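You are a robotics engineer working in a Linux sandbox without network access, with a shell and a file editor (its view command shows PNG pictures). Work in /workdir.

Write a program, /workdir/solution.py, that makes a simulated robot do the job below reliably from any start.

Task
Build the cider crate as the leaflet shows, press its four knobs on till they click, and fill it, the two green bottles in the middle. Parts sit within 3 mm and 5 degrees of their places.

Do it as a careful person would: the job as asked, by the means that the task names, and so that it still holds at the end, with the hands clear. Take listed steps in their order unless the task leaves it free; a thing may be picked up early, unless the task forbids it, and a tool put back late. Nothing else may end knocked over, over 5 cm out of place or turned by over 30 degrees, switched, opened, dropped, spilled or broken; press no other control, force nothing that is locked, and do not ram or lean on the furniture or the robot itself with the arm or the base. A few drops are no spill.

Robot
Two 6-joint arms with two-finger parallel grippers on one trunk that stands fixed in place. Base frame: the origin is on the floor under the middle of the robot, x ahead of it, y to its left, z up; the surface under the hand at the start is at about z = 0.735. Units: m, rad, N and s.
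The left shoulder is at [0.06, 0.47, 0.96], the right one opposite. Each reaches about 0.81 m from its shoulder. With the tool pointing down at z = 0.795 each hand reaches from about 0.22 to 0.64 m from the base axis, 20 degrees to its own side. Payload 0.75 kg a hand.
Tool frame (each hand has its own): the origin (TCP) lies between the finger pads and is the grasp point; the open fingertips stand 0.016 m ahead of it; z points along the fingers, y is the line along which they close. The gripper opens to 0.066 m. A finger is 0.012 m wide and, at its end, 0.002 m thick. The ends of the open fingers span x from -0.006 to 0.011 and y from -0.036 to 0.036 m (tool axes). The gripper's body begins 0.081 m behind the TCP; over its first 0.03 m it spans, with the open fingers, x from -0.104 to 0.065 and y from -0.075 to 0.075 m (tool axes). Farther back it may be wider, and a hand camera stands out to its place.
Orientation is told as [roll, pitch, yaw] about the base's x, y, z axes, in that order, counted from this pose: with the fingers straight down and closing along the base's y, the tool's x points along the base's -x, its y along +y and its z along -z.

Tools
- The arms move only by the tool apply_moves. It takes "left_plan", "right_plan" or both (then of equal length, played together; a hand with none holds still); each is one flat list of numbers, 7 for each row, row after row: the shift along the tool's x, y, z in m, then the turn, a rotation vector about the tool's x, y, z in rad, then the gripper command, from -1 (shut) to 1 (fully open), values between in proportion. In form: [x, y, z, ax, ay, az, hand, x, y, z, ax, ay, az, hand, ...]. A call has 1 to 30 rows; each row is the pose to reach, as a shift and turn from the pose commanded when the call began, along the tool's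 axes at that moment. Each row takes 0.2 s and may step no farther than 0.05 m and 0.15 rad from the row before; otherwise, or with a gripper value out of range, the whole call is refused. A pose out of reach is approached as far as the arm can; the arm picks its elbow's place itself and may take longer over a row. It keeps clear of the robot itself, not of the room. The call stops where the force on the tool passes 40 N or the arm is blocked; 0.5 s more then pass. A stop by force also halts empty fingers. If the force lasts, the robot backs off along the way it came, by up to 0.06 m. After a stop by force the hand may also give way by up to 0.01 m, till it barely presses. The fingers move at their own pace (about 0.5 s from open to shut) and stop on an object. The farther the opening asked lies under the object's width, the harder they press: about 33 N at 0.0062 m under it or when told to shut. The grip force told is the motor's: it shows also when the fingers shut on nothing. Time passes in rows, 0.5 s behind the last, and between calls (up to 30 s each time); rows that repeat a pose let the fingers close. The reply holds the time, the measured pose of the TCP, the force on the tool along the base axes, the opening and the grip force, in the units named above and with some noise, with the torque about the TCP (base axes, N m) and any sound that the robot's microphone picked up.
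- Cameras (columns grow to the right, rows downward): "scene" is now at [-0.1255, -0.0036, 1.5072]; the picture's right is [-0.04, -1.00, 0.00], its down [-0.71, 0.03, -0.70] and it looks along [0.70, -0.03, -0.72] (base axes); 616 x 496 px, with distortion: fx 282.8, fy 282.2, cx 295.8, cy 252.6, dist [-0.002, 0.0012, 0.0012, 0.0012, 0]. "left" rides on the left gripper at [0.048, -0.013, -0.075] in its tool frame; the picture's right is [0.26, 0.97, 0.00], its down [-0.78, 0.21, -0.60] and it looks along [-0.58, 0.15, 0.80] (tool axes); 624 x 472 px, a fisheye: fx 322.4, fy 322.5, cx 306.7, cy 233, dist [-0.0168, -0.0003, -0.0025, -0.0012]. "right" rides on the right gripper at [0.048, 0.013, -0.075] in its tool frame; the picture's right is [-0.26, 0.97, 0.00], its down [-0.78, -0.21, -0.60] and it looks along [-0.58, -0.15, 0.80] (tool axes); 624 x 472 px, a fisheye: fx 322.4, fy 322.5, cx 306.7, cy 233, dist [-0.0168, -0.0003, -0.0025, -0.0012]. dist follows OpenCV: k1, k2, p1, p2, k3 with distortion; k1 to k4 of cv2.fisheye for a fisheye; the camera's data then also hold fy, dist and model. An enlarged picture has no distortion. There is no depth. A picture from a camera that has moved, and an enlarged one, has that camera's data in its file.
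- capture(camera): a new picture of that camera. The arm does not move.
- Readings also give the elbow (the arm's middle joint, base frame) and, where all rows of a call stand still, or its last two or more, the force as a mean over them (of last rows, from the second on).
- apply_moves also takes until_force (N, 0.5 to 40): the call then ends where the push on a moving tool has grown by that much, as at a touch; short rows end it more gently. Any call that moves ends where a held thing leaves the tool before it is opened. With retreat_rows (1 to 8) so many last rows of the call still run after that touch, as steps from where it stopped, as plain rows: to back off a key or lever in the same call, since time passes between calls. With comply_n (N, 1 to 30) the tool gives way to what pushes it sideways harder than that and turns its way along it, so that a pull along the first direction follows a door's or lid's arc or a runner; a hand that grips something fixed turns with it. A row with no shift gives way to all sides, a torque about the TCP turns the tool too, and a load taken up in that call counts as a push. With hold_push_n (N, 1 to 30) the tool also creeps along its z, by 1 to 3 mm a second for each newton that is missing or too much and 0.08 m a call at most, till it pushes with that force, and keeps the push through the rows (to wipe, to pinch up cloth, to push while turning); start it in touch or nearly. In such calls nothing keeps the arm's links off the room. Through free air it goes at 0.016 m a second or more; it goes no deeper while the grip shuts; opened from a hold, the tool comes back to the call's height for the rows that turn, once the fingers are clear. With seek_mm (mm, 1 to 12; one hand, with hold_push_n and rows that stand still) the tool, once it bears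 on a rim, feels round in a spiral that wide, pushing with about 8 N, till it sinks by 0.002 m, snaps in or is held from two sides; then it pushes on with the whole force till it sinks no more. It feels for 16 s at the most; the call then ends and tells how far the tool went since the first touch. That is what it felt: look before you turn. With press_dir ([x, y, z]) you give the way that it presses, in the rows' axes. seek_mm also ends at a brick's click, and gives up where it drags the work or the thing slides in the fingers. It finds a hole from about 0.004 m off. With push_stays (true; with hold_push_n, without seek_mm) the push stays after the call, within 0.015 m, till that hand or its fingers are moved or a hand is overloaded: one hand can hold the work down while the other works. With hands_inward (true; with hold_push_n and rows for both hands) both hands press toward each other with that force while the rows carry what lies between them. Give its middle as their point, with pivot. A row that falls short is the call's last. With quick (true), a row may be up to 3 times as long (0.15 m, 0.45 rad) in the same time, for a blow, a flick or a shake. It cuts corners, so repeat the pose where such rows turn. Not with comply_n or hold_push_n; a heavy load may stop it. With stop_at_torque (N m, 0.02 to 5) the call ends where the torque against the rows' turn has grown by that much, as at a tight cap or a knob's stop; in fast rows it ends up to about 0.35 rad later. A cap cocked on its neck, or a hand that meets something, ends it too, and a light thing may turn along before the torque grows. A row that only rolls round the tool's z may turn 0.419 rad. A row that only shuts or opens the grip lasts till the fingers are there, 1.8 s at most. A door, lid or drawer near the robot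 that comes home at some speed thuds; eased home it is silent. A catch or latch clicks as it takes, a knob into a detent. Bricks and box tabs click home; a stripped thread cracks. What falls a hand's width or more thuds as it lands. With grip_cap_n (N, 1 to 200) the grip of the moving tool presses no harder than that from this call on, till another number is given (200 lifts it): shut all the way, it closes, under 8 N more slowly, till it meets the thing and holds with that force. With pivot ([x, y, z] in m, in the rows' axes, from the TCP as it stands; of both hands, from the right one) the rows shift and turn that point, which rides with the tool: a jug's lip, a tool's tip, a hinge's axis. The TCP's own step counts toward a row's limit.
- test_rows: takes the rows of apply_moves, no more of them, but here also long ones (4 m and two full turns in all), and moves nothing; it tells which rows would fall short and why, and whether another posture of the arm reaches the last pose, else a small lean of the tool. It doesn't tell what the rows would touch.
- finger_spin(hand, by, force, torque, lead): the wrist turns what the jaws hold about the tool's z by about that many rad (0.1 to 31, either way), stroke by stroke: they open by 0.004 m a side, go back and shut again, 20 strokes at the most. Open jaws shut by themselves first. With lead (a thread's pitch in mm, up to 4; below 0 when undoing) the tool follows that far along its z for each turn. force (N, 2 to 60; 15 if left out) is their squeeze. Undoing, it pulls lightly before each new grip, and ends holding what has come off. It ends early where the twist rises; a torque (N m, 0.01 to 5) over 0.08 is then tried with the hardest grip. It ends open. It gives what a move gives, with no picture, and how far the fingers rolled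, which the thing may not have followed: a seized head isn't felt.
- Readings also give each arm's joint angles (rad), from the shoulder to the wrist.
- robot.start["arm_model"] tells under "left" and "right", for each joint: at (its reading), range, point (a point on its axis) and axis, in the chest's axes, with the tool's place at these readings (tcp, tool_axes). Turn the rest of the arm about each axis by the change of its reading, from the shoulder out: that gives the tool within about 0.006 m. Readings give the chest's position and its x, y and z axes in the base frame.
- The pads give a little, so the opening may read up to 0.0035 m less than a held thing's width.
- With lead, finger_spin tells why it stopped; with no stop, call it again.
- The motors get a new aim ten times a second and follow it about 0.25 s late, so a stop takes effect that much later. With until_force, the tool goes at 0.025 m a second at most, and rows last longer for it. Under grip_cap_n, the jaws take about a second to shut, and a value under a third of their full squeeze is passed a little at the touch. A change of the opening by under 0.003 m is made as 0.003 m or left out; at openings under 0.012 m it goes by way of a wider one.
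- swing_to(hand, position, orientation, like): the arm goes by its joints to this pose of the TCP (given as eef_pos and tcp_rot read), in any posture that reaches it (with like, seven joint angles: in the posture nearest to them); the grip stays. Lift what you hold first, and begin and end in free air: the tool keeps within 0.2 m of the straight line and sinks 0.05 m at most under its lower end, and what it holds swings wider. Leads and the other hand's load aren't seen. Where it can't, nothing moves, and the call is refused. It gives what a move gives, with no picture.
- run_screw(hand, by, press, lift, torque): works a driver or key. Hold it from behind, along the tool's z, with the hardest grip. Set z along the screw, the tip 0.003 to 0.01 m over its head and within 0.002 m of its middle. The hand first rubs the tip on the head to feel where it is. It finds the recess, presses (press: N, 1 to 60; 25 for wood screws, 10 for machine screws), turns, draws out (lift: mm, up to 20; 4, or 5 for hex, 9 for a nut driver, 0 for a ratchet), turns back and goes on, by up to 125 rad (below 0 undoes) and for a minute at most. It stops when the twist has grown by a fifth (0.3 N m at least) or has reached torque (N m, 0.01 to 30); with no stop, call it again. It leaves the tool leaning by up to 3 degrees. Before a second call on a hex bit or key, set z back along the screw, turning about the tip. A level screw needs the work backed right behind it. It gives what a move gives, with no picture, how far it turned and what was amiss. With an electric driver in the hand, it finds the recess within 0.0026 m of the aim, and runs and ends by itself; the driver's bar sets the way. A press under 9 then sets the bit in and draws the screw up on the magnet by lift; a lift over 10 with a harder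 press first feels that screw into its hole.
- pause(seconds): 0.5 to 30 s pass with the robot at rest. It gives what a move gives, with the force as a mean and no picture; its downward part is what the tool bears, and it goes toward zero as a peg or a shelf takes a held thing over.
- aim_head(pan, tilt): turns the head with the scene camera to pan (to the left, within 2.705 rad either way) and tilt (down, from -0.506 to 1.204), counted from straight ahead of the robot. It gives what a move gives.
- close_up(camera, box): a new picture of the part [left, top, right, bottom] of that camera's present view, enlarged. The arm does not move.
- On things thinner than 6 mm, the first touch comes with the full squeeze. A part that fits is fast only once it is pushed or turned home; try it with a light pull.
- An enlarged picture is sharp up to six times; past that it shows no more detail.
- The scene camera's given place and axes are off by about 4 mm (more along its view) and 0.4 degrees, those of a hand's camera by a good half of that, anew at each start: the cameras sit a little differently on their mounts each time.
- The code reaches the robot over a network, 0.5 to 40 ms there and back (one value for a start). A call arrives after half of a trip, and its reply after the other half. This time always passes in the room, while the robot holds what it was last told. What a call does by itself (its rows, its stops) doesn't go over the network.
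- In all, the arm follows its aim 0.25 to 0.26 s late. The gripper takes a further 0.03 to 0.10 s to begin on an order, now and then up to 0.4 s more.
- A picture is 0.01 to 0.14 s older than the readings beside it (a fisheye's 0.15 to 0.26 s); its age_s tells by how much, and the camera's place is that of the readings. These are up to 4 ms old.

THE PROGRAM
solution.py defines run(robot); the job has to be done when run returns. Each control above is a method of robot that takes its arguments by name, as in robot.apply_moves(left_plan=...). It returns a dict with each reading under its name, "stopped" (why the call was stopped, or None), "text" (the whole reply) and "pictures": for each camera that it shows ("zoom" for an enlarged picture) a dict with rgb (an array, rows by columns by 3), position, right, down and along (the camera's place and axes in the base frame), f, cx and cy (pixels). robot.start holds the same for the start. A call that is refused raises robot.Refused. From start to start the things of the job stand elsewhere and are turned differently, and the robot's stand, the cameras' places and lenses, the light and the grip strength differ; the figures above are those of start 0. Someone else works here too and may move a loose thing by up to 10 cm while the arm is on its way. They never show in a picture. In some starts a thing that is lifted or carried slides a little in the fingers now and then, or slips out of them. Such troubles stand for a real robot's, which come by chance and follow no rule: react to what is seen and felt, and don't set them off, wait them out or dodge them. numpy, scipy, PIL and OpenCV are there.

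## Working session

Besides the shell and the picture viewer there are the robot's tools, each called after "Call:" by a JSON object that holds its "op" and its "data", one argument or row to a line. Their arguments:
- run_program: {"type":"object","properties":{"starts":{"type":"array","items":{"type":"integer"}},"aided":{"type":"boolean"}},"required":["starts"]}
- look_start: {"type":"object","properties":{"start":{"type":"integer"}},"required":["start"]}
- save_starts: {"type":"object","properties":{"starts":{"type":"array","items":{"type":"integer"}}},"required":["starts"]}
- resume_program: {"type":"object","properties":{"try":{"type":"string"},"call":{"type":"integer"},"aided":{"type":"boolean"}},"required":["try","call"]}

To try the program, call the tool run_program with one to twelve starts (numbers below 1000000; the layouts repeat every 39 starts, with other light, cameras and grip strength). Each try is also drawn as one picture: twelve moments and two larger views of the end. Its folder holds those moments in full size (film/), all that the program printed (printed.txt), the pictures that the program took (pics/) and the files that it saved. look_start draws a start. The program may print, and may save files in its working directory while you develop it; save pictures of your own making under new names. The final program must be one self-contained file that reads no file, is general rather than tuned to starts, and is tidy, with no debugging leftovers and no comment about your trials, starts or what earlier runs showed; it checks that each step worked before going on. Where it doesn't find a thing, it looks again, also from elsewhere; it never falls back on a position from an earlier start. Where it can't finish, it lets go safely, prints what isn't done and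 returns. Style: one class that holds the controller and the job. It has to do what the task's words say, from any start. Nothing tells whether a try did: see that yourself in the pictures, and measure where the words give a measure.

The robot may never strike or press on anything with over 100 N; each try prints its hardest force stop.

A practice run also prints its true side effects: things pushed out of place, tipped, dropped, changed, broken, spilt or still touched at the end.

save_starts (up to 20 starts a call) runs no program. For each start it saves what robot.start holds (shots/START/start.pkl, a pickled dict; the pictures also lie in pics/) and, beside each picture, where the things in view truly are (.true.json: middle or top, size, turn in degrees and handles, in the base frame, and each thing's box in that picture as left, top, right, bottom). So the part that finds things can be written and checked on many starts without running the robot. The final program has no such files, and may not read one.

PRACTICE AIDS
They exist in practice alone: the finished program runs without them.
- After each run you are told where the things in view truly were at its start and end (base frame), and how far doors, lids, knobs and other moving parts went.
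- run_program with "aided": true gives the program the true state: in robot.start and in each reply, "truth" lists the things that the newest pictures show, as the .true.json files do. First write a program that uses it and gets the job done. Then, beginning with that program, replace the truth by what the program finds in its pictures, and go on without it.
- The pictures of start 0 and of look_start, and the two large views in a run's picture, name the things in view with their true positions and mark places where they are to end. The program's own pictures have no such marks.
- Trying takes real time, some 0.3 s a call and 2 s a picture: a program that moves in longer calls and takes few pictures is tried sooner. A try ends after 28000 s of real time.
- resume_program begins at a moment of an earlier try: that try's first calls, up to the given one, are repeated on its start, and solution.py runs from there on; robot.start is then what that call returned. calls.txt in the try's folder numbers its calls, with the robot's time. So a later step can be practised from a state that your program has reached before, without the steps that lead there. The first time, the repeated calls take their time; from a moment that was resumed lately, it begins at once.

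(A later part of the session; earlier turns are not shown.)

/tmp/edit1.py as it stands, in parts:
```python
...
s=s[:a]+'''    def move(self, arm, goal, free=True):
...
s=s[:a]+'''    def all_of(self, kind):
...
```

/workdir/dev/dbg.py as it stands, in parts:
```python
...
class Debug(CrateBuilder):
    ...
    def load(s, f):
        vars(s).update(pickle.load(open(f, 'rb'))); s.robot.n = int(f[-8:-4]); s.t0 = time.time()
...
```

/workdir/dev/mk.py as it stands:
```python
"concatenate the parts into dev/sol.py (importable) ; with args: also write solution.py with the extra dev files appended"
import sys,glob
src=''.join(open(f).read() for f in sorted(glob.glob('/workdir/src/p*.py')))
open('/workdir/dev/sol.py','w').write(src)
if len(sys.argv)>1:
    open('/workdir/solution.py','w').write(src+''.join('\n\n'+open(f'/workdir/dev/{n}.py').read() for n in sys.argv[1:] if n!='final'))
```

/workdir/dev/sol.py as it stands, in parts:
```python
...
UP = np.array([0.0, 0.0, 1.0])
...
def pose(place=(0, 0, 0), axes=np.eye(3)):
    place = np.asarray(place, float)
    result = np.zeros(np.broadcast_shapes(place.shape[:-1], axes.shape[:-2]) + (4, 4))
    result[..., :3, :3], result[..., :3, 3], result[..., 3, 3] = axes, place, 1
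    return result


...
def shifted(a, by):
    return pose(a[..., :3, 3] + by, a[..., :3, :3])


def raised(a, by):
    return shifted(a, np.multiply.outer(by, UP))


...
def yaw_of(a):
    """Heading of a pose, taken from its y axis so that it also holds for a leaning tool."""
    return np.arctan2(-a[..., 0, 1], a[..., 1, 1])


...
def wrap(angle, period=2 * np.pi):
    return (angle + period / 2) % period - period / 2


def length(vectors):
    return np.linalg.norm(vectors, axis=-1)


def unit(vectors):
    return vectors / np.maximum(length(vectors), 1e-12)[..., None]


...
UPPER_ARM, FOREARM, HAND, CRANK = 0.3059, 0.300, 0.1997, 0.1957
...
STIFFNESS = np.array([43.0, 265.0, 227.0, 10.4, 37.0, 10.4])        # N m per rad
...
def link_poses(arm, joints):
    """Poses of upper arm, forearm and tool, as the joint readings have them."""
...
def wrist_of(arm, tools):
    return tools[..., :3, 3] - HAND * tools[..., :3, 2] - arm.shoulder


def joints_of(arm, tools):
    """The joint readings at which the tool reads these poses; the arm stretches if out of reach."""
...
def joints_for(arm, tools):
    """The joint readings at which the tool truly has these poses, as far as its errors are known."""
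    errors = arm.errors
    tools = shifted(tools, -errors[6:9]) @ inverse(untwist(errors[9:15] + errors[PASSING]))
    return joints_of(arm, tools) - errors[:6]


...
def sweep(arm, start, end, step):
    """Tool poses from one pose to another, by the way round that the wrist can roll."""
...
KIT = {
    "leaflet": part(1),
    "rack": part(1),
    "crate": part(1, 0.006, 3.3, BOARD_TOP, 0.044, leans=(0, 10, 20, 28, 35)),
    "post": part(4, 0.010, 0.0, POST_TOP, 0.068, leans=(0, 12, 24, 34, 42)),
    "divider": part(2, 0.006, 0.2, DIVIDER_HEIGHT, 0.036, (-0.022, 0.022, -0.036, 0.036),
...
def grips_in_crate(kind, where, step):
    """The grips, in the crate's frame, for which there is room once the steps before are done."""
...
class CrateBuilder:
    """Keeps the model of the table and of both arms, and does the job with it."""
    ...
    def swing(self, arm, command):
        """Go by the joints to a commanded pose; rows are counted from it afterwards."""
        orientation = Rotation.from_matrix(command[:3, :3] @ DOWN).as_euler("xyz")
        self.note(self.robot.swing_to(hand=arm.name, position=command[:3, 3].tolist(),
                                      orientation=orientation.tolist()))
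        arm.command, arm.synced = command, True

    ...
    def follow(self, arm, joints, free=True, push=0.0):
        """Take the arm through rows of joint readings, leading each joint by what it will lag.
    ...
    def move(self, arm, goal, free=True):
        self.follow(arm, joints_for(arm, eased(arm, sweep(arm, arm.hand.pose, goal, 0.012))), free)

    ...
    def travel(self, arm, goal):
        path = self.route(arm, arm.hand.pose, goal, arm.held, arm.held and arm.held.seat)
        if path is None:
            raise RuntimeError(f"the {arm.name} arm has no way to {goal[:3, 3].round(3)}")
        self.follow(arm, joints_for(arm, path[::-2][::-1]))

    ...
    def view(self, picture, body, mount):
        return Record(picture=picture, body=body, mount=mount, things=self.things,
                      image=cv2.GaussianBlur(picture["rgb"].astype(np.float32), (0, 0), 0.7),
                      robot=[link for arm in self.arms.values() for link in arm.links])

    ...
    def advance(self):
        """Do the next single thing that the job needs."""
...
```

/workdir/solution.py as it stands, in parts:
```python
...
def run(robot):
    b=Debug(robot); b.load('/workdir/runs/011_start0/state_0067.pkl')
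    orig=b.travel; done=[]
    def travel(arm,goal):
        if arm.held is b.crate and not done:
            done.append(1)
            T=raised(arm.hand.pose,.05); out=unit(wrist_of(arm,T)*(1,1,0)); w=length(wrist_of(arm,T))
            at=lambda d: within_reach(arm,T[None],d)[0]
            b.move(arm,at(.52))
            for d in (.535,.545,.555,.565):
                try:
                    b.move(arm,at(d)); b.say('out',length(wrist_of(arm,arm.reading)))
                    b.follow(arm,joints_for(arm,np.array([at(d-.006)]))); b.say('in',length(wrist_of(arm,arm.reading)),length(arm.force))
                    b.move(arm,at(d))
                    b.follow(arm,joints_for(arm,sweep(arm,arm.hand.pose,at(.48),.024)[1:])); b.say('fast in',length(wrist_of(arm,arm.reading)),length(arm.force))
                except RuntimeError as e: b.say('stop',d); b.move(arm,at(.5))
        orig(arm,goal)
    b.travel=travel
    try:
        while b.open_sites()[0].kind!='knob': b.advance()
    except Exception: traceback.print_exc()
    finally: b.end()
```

Call:
{"op": "resume_program", "data": {
  "try": "011_start0",
  "call": 67
}}

```text
start 0: the program ran to its end; ended at 144 s after 9 calls; force stops 1, the hardest at 40 N; side effects: porch crate base is still touched; picture: runs/014_start0/film.png
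truly, at the start (base frame, m): crate floor middle [0.517, 0.026, 0.785], turned -96.0 degrees; short slat middle [0.532, 0.208, 0.744], turned 0.0 degrees; long slat middle [0.273, 0.27, 0.744], turned -93.0 degrees; short slat middle [0.516, 0.261, 0.744], turned 1.0 degrees; long slat middle [0.351, 0.31, 0.744], turned 105.0 degrees; short slat middle [0.52, 0.312, 0.744], turned 0.0 degrees; long slat middle [0.277, -0.005, 0.744], turned -88.0 degrees; short slat middle [0.598, 0.43, 0.744], turned -78.0 degrees; long slat middle [0.374, 0.042, 0.744], turned -86.0 degrees; cross divider middle [0.34, -0.18, 0.773], turned 0.0 degrees; cross divider middle [0.34, -0.23, 0.773], turned 0.0 degrees; stubby cider bottle middle [0.464, -0.202, 0.82], turned -102.0 degrees; stubby apple juice bottle middle [0.511, -0.296, 0.82], turned -77.0 degrees; stubby cider bottle middle [0.471, -0.39, 0.82], turned 147.0 degrees; stubby cider bottle middle [0.58, -0.191, 0.82], turned -66.0 degrees; stubby apple juice bottle middle [0.608, -0.301, 0.82], turned 98.0 degrees
truly, at the end (base frame, m): crate floor middle [0.514, 0.027, 0.791], turned -96.0 degrees; short slat middle [0.532, 0.208, 0.744], turned 0.0 degrees; long slat middle [0.273, 0.27, 0.744], turned -93.0 degrees; short slat middle [0.516, 0.261, 0.744], turned 1.0 degrees; long slat middle [0.351, 0.31, 0.744], turned 105.0 degrees; short slat middle [0.52, 0.312, 0.744], turned 0.0 degrees; long slat middle [0.447, -0.529, 0.744], turned -180.0 degrees; short slat middle [0.598, 0.43, 0.744], turned -78.0 degrees; long slat middle [0.441, 0.474, 0.744], turned 91.0 degrees; cross divider middle [0.34, -0.18, 0.773], turned 0.0 degrees; cross divider middle [0.34, -0.23, 0.773], turned 0.0 degrees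; stubby cider bottle middle [0.464, -0.202, 0.82], turned -102.0 degrees; stubby apple juice bottle middle [0.511, -0.296, 0.82], turned -77.0 degrees; stubby cider bottle middle [0.471, -0.39, 0.82], turned 147.0 degrees; stubby cider bottle middle [0.58, -0.191, 0.82], turned -66.0 degrees; stubby apple juice bottle middle [0.608, -0.301, 0.82], turned 98.0 degrees
Traceback (most recent call last):
  File "solution.py", line 1599, in run
    while b.open_sites()[0].kind!='knob': b.advance()
                                          ~~~~~~~~~^^
  File "solution.py", line 1571, in advance
    try: super().advance()
         ~~~~~~~~~~~~~~~^^
  File "solution.py", line 1508, in advance
    self.take(self.transfer, ways)
    ~~~~~~~~~^^^^^^^^^^^^^^^^^^^^^
  File "solution.py", line 1493, in take
    action(way)
    ~~~~~~^^^^^
  File "solution.py", line 1448, in transfer
    self.move(arm, raised(arm.hand.pose, 0.025))
    ~~~~~~~~~^^^^^^^^^^^^^^^^^^^^^^^^^^^^^^^^^^^
  File "solution.py", line 1099, in move
    self.follow(arm, joints_for(arm, eased(arm, sweep(arm, arm.hand.pose, goal, 0.012))), free)
    ~~~~~~~~~~~^^^^^^^^^^^^^^^^^^^^^^^^^^^^^^^^^^^^^^^^^^^^^^^^^^^^^^^^^^^^^^^^^^^^^^^^^^^^^^^^
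  File "solution.py", line 1549, in follow
    r = super().follow(arm, joints, free, push); T = true_tool(arm, np.array(joints[-1]), arm.errors)
  File "solution.py", line 1092, in follow
    reply = self.send(arm, link_poses(arm, aims)[2])
  File "solution.py", line 1072, in send
    raise RuntimeError(f"the {arm.name} arm was stopped: {reply['stopped']}")
RuntimeError: the left arm was stopped: stopped in row 6 (left hand): the force on the tool passed its limit at 40 N (the readings are from after the stop); the commanded pose is now the measured one
real 17 s, in calls 16 s; open sites 20
```

```bash
cd /workdir && cat > dev/lg <<'E'
#!/bin/bash
# usage: dev/lg RUN from to [pattern-to-drop]
d=$(ls -d /workdir/runs/$1* | head -1)
awk -v a=$2 -v b=$3 '{ if (match($0,/^\[[0-9]+/)) n=substr($0,2,RLENGTH-1)+0; if (n>=a && n<=b) print }' $d/log.txt | sed -E 's/ +/ /g; s/\[ /[/g; s/ \]/]/g; s/\(left hand\).*//; s/\(right hand\).*//' | grep -vE "${4:-^$}" | cut -c1-${5:-150}
E
chmod +x dev/lg; dev/lg 014 67 112
```

```text
[67 126s] WAY left crate - cost 3.4 lean 35 (0.5173 0.0273 0.7349 yaw -96.0 tilt 0.0) (0.3660 -0.0160 0.7350 yaw -0.0 tilt 0.0)
[69 136s] l 36 rows z 122.6 miss [1.1 0.4 1.9] [-4.3 -0.9 -7.2] F [-19.1 13.6 0.3] open 32.8
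[70 136s] look l hand [-2.1 -1.5 -0.5] [-5. -0. -2.1] 10/16 all 420/519
[70 136s] crate [-1. -2.5 0.] [-0. 0. -3.2] sd [0.6 0.7 0.1] 191/208
[71 138s] l 1 rows z 97.6 miss [2.8 1.6 -1.1] [0.7 -1.8 3.8] F [-14.7 10.9 2.2] open 19.8
[72 139s] l 1 rows z 67.2 miss [-2.4 -3.3 -1.7] [2.4 1.9 -1.6] F [-16.9 13. 1.3] open 19.8
[73 140s] l 1 rows z 68.0 miss [0.4 -1.9 0.] [2.4 -6.3 4.3] F [-9.9 7.1 3.] open 19.8
[74 141s] l 1 rows z 65.8 miss [1. -0.1 3.9] [-6.5 -7.3 -3.3] F [-8.3 4.2 2.2] open 19.8
[74 141s] lower 4 calls, ends [1.1 -0. 3.9] [-1.4 -0.8 -23.]
 !! call 76 apply_moves STOPPED stopped in row 6 
[76 144s] TROUBLE RuntimeError('the left arm was stopped: stopped in row 6 
 leaflet (0.6701 -0.0882 0.7349 yaw -94.4 tilt 0.0)
 crate (0.5098 0.0254 0.7445 yaw -97.0 tilt 2.6)
 long (0.3518 0.3121 0.7350 yaw -74.9 tilt 0.0)
 long (0.4434 -0.5266 0.7350 yaw 180.0 tilt 0.0)
 long (0.2734 0.2725 0.7350 yaw -93.5 tilt 0.0)
 long (0.4426 0.4764 0.7350 yaw 90.4 tilt 0.0)
 short (0.5314 0.2090 0.7350 yaw 179.8 tilt 0.0)
 short (0.5159 0.2621 0.7350 yaw -179.4 tilt 0.0)
 short (0.5201 0.3133 0.7350 yaw 179.7 tilt 0.0)
 short (0.5991 0.4313 0.7350 yaw -78.6 tilt 0.0)
 divider (0.3380 -0.2280 0.7430 yaw 179.8 tilt 0.0)
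 divider (0.3381 -0.1780 0.7430 yaw -0.2 tilt 0.0)
 bottle brown (0.5778 -0.3968 0.7350 yaw 0.0 tilt 0.0)
 bottle green (0.5078 -0.2939 0.7350 yaw 0.0 tilt 0.0)
 bottle green (0.6037 -0.2996 0.7350 yaw 0.0 tilt 0.0)
 bottle brown (0.4669 -0.3877 0.7350 yaw -0.0 tilt 0.0)
 bottle brown (0.4608 -0.1998 0.7350 yaw -0.0 tilt 0.0)
 bottle brown (0.5770 -0.1902 0.7350 yaw 0.0 tilt 0.0)
 knob (0.3184 -0.2972 0.7350 yaw -0.0 tilt 0.0)
 knob (0.3718 -0.3151 0.7350 yaw -0.0 tilt 0.0)
 knob (0.3910 -0.3597 0.7350 yaw -0.0 tilt 0.0)
 knob (0.2957 -0.4451 0.7350 yaw 0.0 tilt 0.0)
 rack (0.3381 -0.2030 0.7350 yaw 179.8 tilt 0.0)
```

```bash
cd /workdir && cat > dev/x4.py <<'E'
def run(robot):
    b=Debug(robot); b.load('/workdir/runs/011_start0/state_0067.pkl')
    class Stop(Exception): pass
    orig=b.pick; data=[]
    def trials(arm,T,tag):
        out=unit(wrist_of(arm,T)*(1,1,0))
        def at(d,dz=0):
            U=raised(T,dz); w=wrist_of(arm,U); return shifted(U,out*(np.sqrt(d*d-w[2]**2)-length(w[:2])))
        def rows(J):
            arm.trims=np.zeros((2,6))
            try: CrateBuilder.follow(b,arm,J,False); ok=True
            except RuntimeError: ok=False
            data.append((tag,ok,arm.joints.copy(),joints_of(arm,arm.command),arm.force.copy(),arm.headings.copy(),arm.load)); return ok
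        def line(goal,step): return rows(joints_for(arm,sweep(arm,arm.hand.pose,goal,step)[1:]))
        def reset(d):
            for k in range(8):
                if line(at(d,.03),.012) and line(at(d),.012): return
        def stair(d,step,ext):
            q=arm.joints.copy(); g=joints_for(arm,at(.53,.04)); R=arm.reading[:3,:3]
            def seg(a,c,n): return [a+(c-a)*(k+1)/n for k in range(n)]
            top=q.copy(); top[1]=g[1]-.01; top[2]-=ext
            J=np.array(seg(q,top,int((q[1]-top[1])*.6/step)+1)+[top]*3+seg(top,g,int((g[2]-top[2])*.3/step)+1))
            W=wrist_of(arm,link_poses(arm,J)[2])+arm.shoulder
            J=joints_of(arm,pose(W+HAND*R[:,2],R)); n=int((q[1]-top[1])*.6/step)+1
            return '%d%d'%(rows(J[:n]),rows(J[n+3:]))
        def sw(d):
            try:
                b.swing(arm,link_poses(arm,joints_for(arm,at(.53,.06)))[2]); return not b.robot.last['stopped']
            except Exception as e: return repr(e)[:40]
        for d in (.588,.575,.562,.55):
            res=[]
            for name,f in (('line',lambda:line(at(.52,.04),.012)),('fast',lambda:line(at(.52,.04),.024)),('slow',lambda:line(at(.52,.04),.003)),('up',lambda:line(at(d,.03),.012)),
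                           ('stair',lambda:stair(d,.012,.004)),('stairslow',lambda:stair(d,.004,.004)),('stairext',lambda:stair(d,.012,.05)),('swing',lambda:sw(d))):
                reset(d); w=length(wrist_of(arm,arm.reading)); r=f(); res.append('%s(%.3f) %s F%.0f'%(name,w,r,length(arm.force)))
            print(tag,d,' | '.join(res))
            pickle.dump(data,open('data.pkl','wb'))
        reset(.56)
    def pick(way):
        arm=way.arm; arm.grip=.03
        T=raised(way.thing.pose@way.grip,.07); b.travel(arm,T); trials(arm,T,'empty')
        orig(way); arm.load=3.3
        for k in range(8):
            try: b.move(arm,T); break
            except RuntimeError: pass
        trials(arm,T,'crate')
        raise Stop
    b.pick=pick
    try: b.advance()
    except Stop: pass
E
python dev/mk.py dbg x4
```

```text
(no output)
```

Call:
{"op": "resume_program", "data": {
  "try": "011_start0",
  "call": 67
}}

```text
start 0: the program ran to its end; ended at 715 s after 322 calls; force stops 102, the hardest at 44 N; side effects: porch crate base is still touched; picture: runs/015_start0/film.png
truly, at the start (base frame, m): crate floor middle [0.517, 0.026, 0.785], turned -96.0 degrees; short slat middle [0.532, 0.208, 0.744], turned 0.0 degrees; long slat middle [0.273, 0.27, 0.744], turned -93.0 degrees; short slat middle [0.516, 0.261, 0.744], turned 1.0 degrees; long slat middle [0.351, 0.31, 0.744], turned 105.0 degrees; short slat middle [0.52, 0.312, 0.744], turned 0.0 degrees; long slat middle [0.277, -0.005, 0.744], turned -88.0 degrees; short slat middle [0.598, 0.43, 0.744], turned -78.0 degrees; long slat middle [0.374, 0.042, 0.744], turned -86.0 degrees; cross divider middle [0.34, -0.18, 0.773], turned 0.0 degrees; cross divider middle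 [0.34, -0.23, 0.773], turned 0.0 degrees; stubby cider bottle middle [0.464, -0.202, 0.82], turned -102.0 degrees; stubby apple juice bottle middle [0.511, -0.296, 0.82], turned -77.0 degrees; stubby cider bottle middle [0.471, -0.39, 0.82], turned 147.0 degrees; stubby cider bottle middle [0.58, -0.191, 0.82], turned -66.0 degrees; stubby apple juice bottle middle [0.608, -0.301, 0.82], turned 98.0 degrees
truly, at the end (base frame, m): crate floor middle [0.508, 0.037, 0.822], turned -95.0 degrees; short slat middle [0.532, 0.208, 0.744], turned 0.0 degrees; long slat middle [0.273, 0.27, 0.744], turned -93.0 degrees; short slat middle [0.516, 0.261, 0.744], turned 1.0 degrees; long slat middle [0.351, 0.31, 0.744], turned 105.0 degrees; short slat middle [0.52, 0.312, 0.744], turned 0.0 degrees; long slat middle [0.447, -0.529, 0.744], turned -180.0 degrees; short slat middle [0.598, 0.43, 0.744], turned -78.0 degrees; long slat middle [0.441, 0.474, 0.744], turned 91.0 degrees; cross divider middle [0.34, -0.18, 0.773], turned 0.0 degrees; cross divider middle [0.34, -0.23, 0.773], turned 0.0 degrees; stubby cider bottle middle [0.464, -0.202, 0.82], turned -102.0 degrees; stubby apple juice bottle middle [0.511, -0.296, 0.82], turned -77.0 degrees; stubby cider bottle middle [0.471, -0.39, 0.82], turned 147.0 degrees; stubby cider bottle middle [0.58, -0.191, 0.82], turned -66.0 degrees; stubby apple juice bottle middle [0.608, -0.301, 0.82], turned 98.0 degrees
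empty 0.588 line(0.597) True F19 | fast(0.595) True F19 | slow(0.597) True F19 | up(0.597) True F27 | stair(0.596) 11 F6 | stairslow(0.598) 11 F5 | stairext(0.595) 11 F5 | swing(0.596) True F20
empty 0.575 line(0.584) True F20 | fast(0.583) True F20 | slow(0.583) True F17 | up(0.584) True F8 | stair(0.582) 11 F5 | stairslow(0.583) 11 F5 | stairext(0.584) 11 F6 | swing(0.584) True F21
empty 0.562 line(0.571) True F19 | fast(0.571) True F20 | slow(0.570) True F19 | up(0.571) True F6 | stair(0.571) 11 F5 | stairslow(0.569) 11 F6 | stairext(0.570) 11 F6 | swing(0.571) True F20
empty 0.55 line(0.559) True F19 | fast(0.559) True F20 | slow(0.559) True F20 | up(0.557) True F9 | stair(0.559) 11 F6 | stairslow(0.558) 11 F5 | stairext(0.561) 11 F5 | swing(0.560) True F18
crate 0.588 line(0.597) False F22 | fast(0.595) False F19 | slow(0.596) False F21 | up(0.594) False F20 | stair(0.595) 00 F18 | stairslow(0.598) 00 F22 | stairext(0.598) 00 F7 | swing(0.599) False F20
crate 0.575 line(0.604) True F7 | fast(0.603) True F15 | slow(0.599) True F27 | up(0.595) True F27 | stair(0.589) 01 F3 | stairslow(0.584) 11 F4 | stairext(0.584) 00 F19 | swing(0.586) False F17
crate 0.562 line(0.603) True F13 | fast(0.601) True F17 | slow(0.602) True F28 | up(0.599) True F3 | stair(0.598) 11 F25 | stairslow(0.588) 11 F12 | stairext(0.576) 11 F11 | swing(0.574) False F12
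crate 0.55 line(0.567) False F19 | fast(0.559) False F17 | slow(0.560) True F19 | up(0.561) True F17 | stair(0.561) 11 F2 | stairslow(0.559) 11 F3 | stairext(0.560) 11 F3 | swing(0.561) False F12
```

```bash
cd /workdir && cat > dev/f2.py <<'E'
import sys,pickle; sys.path[:0]=['/workdir/dev']
from sol import *
np.set_printoptions(precision=1,suppress=True,linewidth=200)
D=pickle.load(open('/workdir/runs/015_start0/data.pkl','rb'))
arm=Record(shoulder=np.array([.06,.47,.9599]))
import collections
G=collections.defaultdict(list)
prev=None
for tag,ok,q,aim,F,h,load in D:
    T=link_poses(arm,q)[2]; w=wrist_of(arm,T); d=length(w); r=w/d; n=unit(np.cross(np.cross(r,UP),r))
    if ok: G[tag,int(h[1]),int(h[2]),round(d/.02)*.02].append((F@r,F@n,*(STIFFNESS*(aim-q))[1:3],d*1e3))
for k in sorted(G):
    a=np.array(G[k]); print(k[0],k[1:3],'%.2f'%k[3],len(a),'Fr,Fn,tau_s,tau_e',a.mean(0)[:4],'sd',a.std(0)[:4])
E
python dev/f2.py
```

```text
crate (-1, -1) 0.56 7 Fr,Fn,tau_s,tau_e [  8.4 -10.9 -21.4 -27.8] sd [ 8.9  0.9 24.9 39.3]
crate (-1, -1) 0.58 5 Fr,Fn,tau_s,tau_e [ -0.1  -9.2 -22.8  14.4] sd [ 6.2  1.4 21.  15.2]
crate (-1, -1) 0.60 5 Fr,Fn,tau_s,tau_e [ -3.3   2.6 -81.9  48.9] sd [22.  14.8 32.  40. ]
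crate (-1, 1) 0.52 1 Fr,Fn,tau_s,tau_e [ 15.7 -11.   -7.   -0.6] sd [0. 0. 0. 0.]
crate (-1, 1) 0.56 3 Fr,Fn,tau_s,tau_e [ 21.  -10.5 -61.4  39.5] sd [ 5.7  0.8 36.8 26.2]
crate (-1, 1) 0.58 3 Fr,Fn,tau_s,tau_e [  4.1  25.8 -80.8  34.2] sd [ 8.7  0.4 14.4 14.2]
crate (-1, 1) 0.60 21 Fr,Fn,tau_s,tau_e [  -1.9    1.1 -108.2   96.9] sd [11.9  6.9 29.6 42.8]
crate (1, -1) 0.56 7 Fr,Fn,tau_s,tau_e [-20.2   0.1   2.1  -2.7] sd [1.7 0.9 0.8 1.4]
crate (1, -1) 0.58 5 Fr,Fn,tau_s,tau_e [-20.9  -0.1   0.4   0.2] sd [6.7 0.4 0.9 3.5]
crate (1, 1) 0.54 7 Fr,Fn,tau_s,tau_e [ 3.4  1.7 -8.2  0.2] sd [ 3.2  4.3 21.7  6.4]
crate (1, 1) 0.56 5 Fr,Fn,tau_s,tau_e [-5.5  0.1  0.7  0.9] sd [3.9 0.7 1.6 1.7]
crate (1, 1) 0.58 4 Fr,Fn,tau_s,tau_e [ -3.2   5.8 -31.6  29.2] sd [ 5.   9.7 57.6 44.2]
empty (-1, -1) 0.56 5 Fr,Fn,tau_s,tau_e [10.5 -6.9 -9.7 -3.3] sd [6.6 0.4 0.3 1. ]
empty (-1, -1) 0.58 9 Fr,Fn,tau_s,tau_e [  3.5  -6.6 -10.6  -3.3] sd [4.9 0.6 1.  1.3]
empty (-1, -1) 0.60 3 Fr,Fn,tau_s,tau_e [  5.8  -6.3 -12.6   1.9] sd [7.2 0.3 1.8 3.9]
empty (-1, 1) 0.52 11 Fr,Fn,tau_s,tau_e [ 18.2  -5.9 -10.2  -0.1] sd [1.  0.6 0.8 1. ]
empty (-1, 1) 0.54 1 Fr,Fn,tau_s,tau_e [ 19.5  -5.6 -11.8   3. ] sd [0. 0. 0. 0.]
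empty (-1, 1) 0.58 1 Fr,Fn,tau_s,tau_e [ 23.7  -5.1 -11.3   0.3] sd [0. 0. 0. 0.]
empty (-1, 1) 0.60 2 Fr,Fn,tau_s,tau_e [ 14.2  -6.1 -13.1   1.9] sd [11.6  1.1  0.   0. ]
empty (1, -1) 0.56 18 Fr,Fn,tau_s,tau_e [-16.3   3.5  -1.4  -4.3] sd [3.6 0.8 1.2 2.1]
empty (1, -1) 0.58 19 Fr,Fn,tau_s,tau_e [-20.    3.3  -2.2  -3.1] sd [3.2 0.7 1.1 1.6]
empty (1, -1) 0.60 11 Fr,Fn,tau_s,tau_e [-16.1   3.3  -3.4  -0.8] sd [6.3 0.5 2.1 4. ]
empty (1, 1) 0.54 12 Fr,Fn,tau_s,tau_e [ 3.8  3.6 -1.9 -0.1] sd [0.8 0.6 1.  1.3]
empty (1, 1) 0.56 2 Fr,Fn,tau_s,tau_e [ 1.2  3.5 -2.2 -0.3] sd [2.1 0.4 0.3 0.3]
empty (1, 1) 0.58 8 Fr,Fn,tau_s,tau_e [-0.3  3.8 -1.  -2.4] sd [3.4 0.7 0.9 1.5]
empty (1, 1) 0.60 4 Fr,Fn,tau_s,tau_e [ 1.7  3.3 -0.6 -2.7] sd [2.7 0.4 2.1 4.1]
```

```bash
cd /workdir && cat > dev/x4.py <<'E'
def run(robot):
    b=Debug(robot); b.load('/workdir/runs/011_start0/state_0067.pkl')
    class Stop(Exception): pass
    orig=b.pick
    def pick(way):
        arm=way.arm; orig(way); arm.load=3.3
        def line(goal,step):
            arm.trims=np.zeros((2,6))
            try: CrateBuilder.follow(b,arm,joints_for(arm,sweep(arm,arm.hand.pose,goal,step)[1:]),False); return True
            except RuntimeError: return False
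        def reach(goal):
            for k in range(12):
                if line(goal,.002): return k
        T=raised(way.thing.pose@way.grip,.06); out=unit(wrist_of(arm,T)*(1,1,0))
        def at(d,dz=0):
            U=raised(T,dz); w=wrist_of(arm,U); return shifted(U,out*(np.sqrt(d*d-w[2]**2)-length(w[:2])))
        print('lift stops',reach(T),'in stops',reach(at(.55)))
        for d in (.555,.535,.51,.47,.43):
            res=[]
            for name,a,c,speeds in (('in',at(d),at(d-.048),(3,4,6,8,12,16,24)),('out',at(d-.048),at(d),(6,8,12,16,24)),('up',at(d),at(d,.072),(8,12,18,24,36)),('down',at(d,.072),at(d),(18,36))):
                best=0
                for v in speeds:
                    reach(a); w=length(wrist_of(arm,arm.reading))
                    if not line(c,v*1.001e-3): break
                    best=v
                res.append('%s(%.3f) %d'%(name,w,best))
            print(d,' | '.join(res))
        raise Stop
    b.pick=pick
    try: b.advance()
    except Stop: pass
E
python dev/mk.py dbg x4
```

```text
(no output)
```

Call:
{"op": "resume_program", "data": {
  "try": "011_start0",
  "call": 67
}}

```text
start 0: the program ran to its end; ended at 952 s after 280 calls; force stops 9, the hardest at 40 N; side effects: porch crate base is still touched; picture: runs/016_start0/film.png
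truly, at the start (base frame, m): crate floor middle [0.517, 0.026, 0.785], turned -96.0 degrees; short slat middle [0.532, 0.208, 0.744], turned 0.0 degrees; long slat middle [0.273, 0.27, 0.744], turned -93.0 degrees; short slat middle [0.516, 0.261, 0.744], turned 1.0 degrees; long slat middle [0.351, 0.31, 0.744], turned 105.0 degrees; short slat middle [0.52, 0.312, 0.744], turned 0.0 degrees; long slat middle [0.277, -0.005, 0.744], turned -88.0 degrees; short slat middle [0.598, 0.43, 0.744], turned -78.0 degrees; long slat middle [0.374, 0.042, 0.744], turned -86.0 degrees; cross divider middle [0.34, -0.18, 0.773], turned 0.0 degrees; cross divider middle [0.34, -0.23, 0.773], turned 0.0 degrees; stubby cider bottle middle [0.464, -0.202, 0.82], turned -102.0 degrees; stubby apple juice bottle middle [0.511, -0.296, 0.82], turned -77.0 degrees; stubby cider bottle middle [0.471, -0.39, 0.82], turned 147.0 degrees; stubby cider bottle middle [0.58, -0.191, 0.82], turned -66.0 degrees; stubby apple juice bottle middle [0.608, -0.301, 0.82], turned 98.0 degrees
truly, at the end (base frame, m): crate floor middle [0.4, 0.101, 0.845], turned -95.0 degrees; short slat middle [0.532, 0.208, 0.744], turned 0.0 degrees; long slat middle [0.273, 0.27, 0.744], turned -93.0 degrees; short slat middle [0.516, 0.261, 0.744], turned 1.0 degrees; long slat middle [0.351, 0.31, 0.744], turned 105.0 degrees; short slat middle [0.52, 0.312, 0.744], turned 0.0 degrees; long slat middle [0.447, -0.529, 0.744], turned -180.0 degrees; short slat middle [0.598, 0.43, 0.744], turned -78.0 degrees; long slat middle [0.441, 0.474, 0.744], turned 91.0 degrees; cross divider middle [0.34, -0.18, 0.773], turned 0.0 degrees; cross divider middle [0.34, -0.23, 0.773], turned 0.0 degrees;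 stubby cider bottle middle [0.464, -0.202, 0.82], turned -102.0 degrees; stubby apple juice bottle middle [0.511, -0.296, 0.82], turned -77.0 degrees; stubby cider bottle middle [0.471, -0.39, 0.82], turned 147.0 degrees; stubby cider bottle middle [0.58, -0.191, 0.82], turned -66.0 degrees; stubby apple juice bottle middle [0.608, -0.301, 0.82], turned 98.0 degrees
lift stops 7 in stops 0
0.555 in(0.565) 6 | out(0.522) 24 | up(0.569) 12 | down(0.565) 36
0.535 in(0.545) 24 | out(0.496) 24 | up(0.546) 36 | down(0.544) 36
0.51 in(0.520) 24 | out(0.472) 24 | up(0.520) 36 | down(0.519) 36
0.47 in(0.479) 24 | out(0.430) 24 | up(0.479) 36 | down(0.476) 36
0.43 in(0.438) 24 | out(0.390) 24 | up(0.439) 36 | down(0.436) 36
```

```bash
cd /workdir
cat > dev/f3.py <<'E'
import sys,pickle; sys.path[:0]=['/workdir/dev']
from sol import *
arms=[Record(shoulder=np.array([.06,y,.9599])) for y in (.47,-.47)]
def best(P,leans,offs):
    KIT['crate'].leans=leans; KIT['crate'].offsets=offs
    g,c=grips_in_crate('crate',pose(),0)
    return min(length(wrist_of(a,P@g)).min() for a in arms),len(g)
out=[]
for n in range(39):
    L,table=pickle.load(open(f'/workdir/lay/{n}.pkl','rb')); P=[p for k,g,p in L if k=='crate'][0]
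    a=best(P,(0,10,20,28,35),(0,)); b=best(P,(0,20,35,42,48,54),(0,.02,-.02)); c=best(P,(0,20,35,42,48,54),(0,.035,-.035))
    out.append('%d (%.2f %.2f %.0f) %.0f %.0f %.0f'%(n,*P[:2,3],np.degrees(wrap(yaw_of(P)+np.pi/2,np.pi)),1e3*a[0],1e3*b[0],1e3*c[0]))
print(a[1],b[1],c[1]); print(' | '.join(out))
E
OMP_NUM_THREADS=1 python dev/f3.py
```

```text
10 22 22
0 (0.52 0.03 -6) 573 549 540 | 1 (0.50 0.02 5) 546 511 502 | 2 (0.49 -0.04 -1) 533 502 495 | 3 (0.51 0.00 1) 572 540 531 | 4 (0.51 0.16 -90) 460 422 412 | 5 (0.53 -0.00 -2) 585 552 544 | 6 (0.51 0.03 -3) 562 534 527 | 7 (0.52 0.13 -4) 522 505 501 | 8 (0.45 0.10 -6) 476 455 450 | 9 (0.55 -0.05 -0) 576 549 543 | 10 (0.55 0.02 0) 595 566 559 | 11 (0.52 0.11 6) 512 483 476 | 12 (0.47 0.01 1) 538 505 496 | 13 (0.52 0.03 1) 565 535 528 | 14 (0.50 0.09 -1) 518 494 488 | 15 (0.54 0.03 -7) 593 566 556 | 16 (0.54 0.10 6) 533 504 497 | 17 (0.49 0.03 -4) 550 524 517 | 18 (0.49 -0.07 -3) 510 479 472 | 19 (0.53 -0.08 -10) 527 494 485 | 20 (0.51 -0.09 16) 552 543 541 | 21 (0.49 0.03 11) 528 488 477 | 22 (0.57 0.17 -7) 558 550 549 | 23 (0.51 0.10 4) 506 478 471 | 24 (0.52 -0.01 4) 581 551 541 | 25 (0.59 0.07 11) 579 546 537 | 26 (0.53 0.12 5) 517 490 483 | 27 (0.54 -0.03 1) 579 551 544 | 28 (0.51 0.04 0) 544 515 508 | 29 (0.50 -0.02 1) 559 529 522 | 30 (0.53 0.11 6) 520 492 485 | 31 (0.51 -0.03 -12) 540 501 490 | 32 (0.53 0.02 -14) 582 539 527 | 33 (0.55 0.14 -1) 533 516 512 | 34 (0.61 0.12 89) 559 517 506 | 35 (0.55 0.13 -2) 545 527 523 | 36 (0.51 0.08 8) 516 482 474 | 37 (0.60 -0.06 -4) 605 577 570 | 38 (0.51 0.05 -2) 551 525 518
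```

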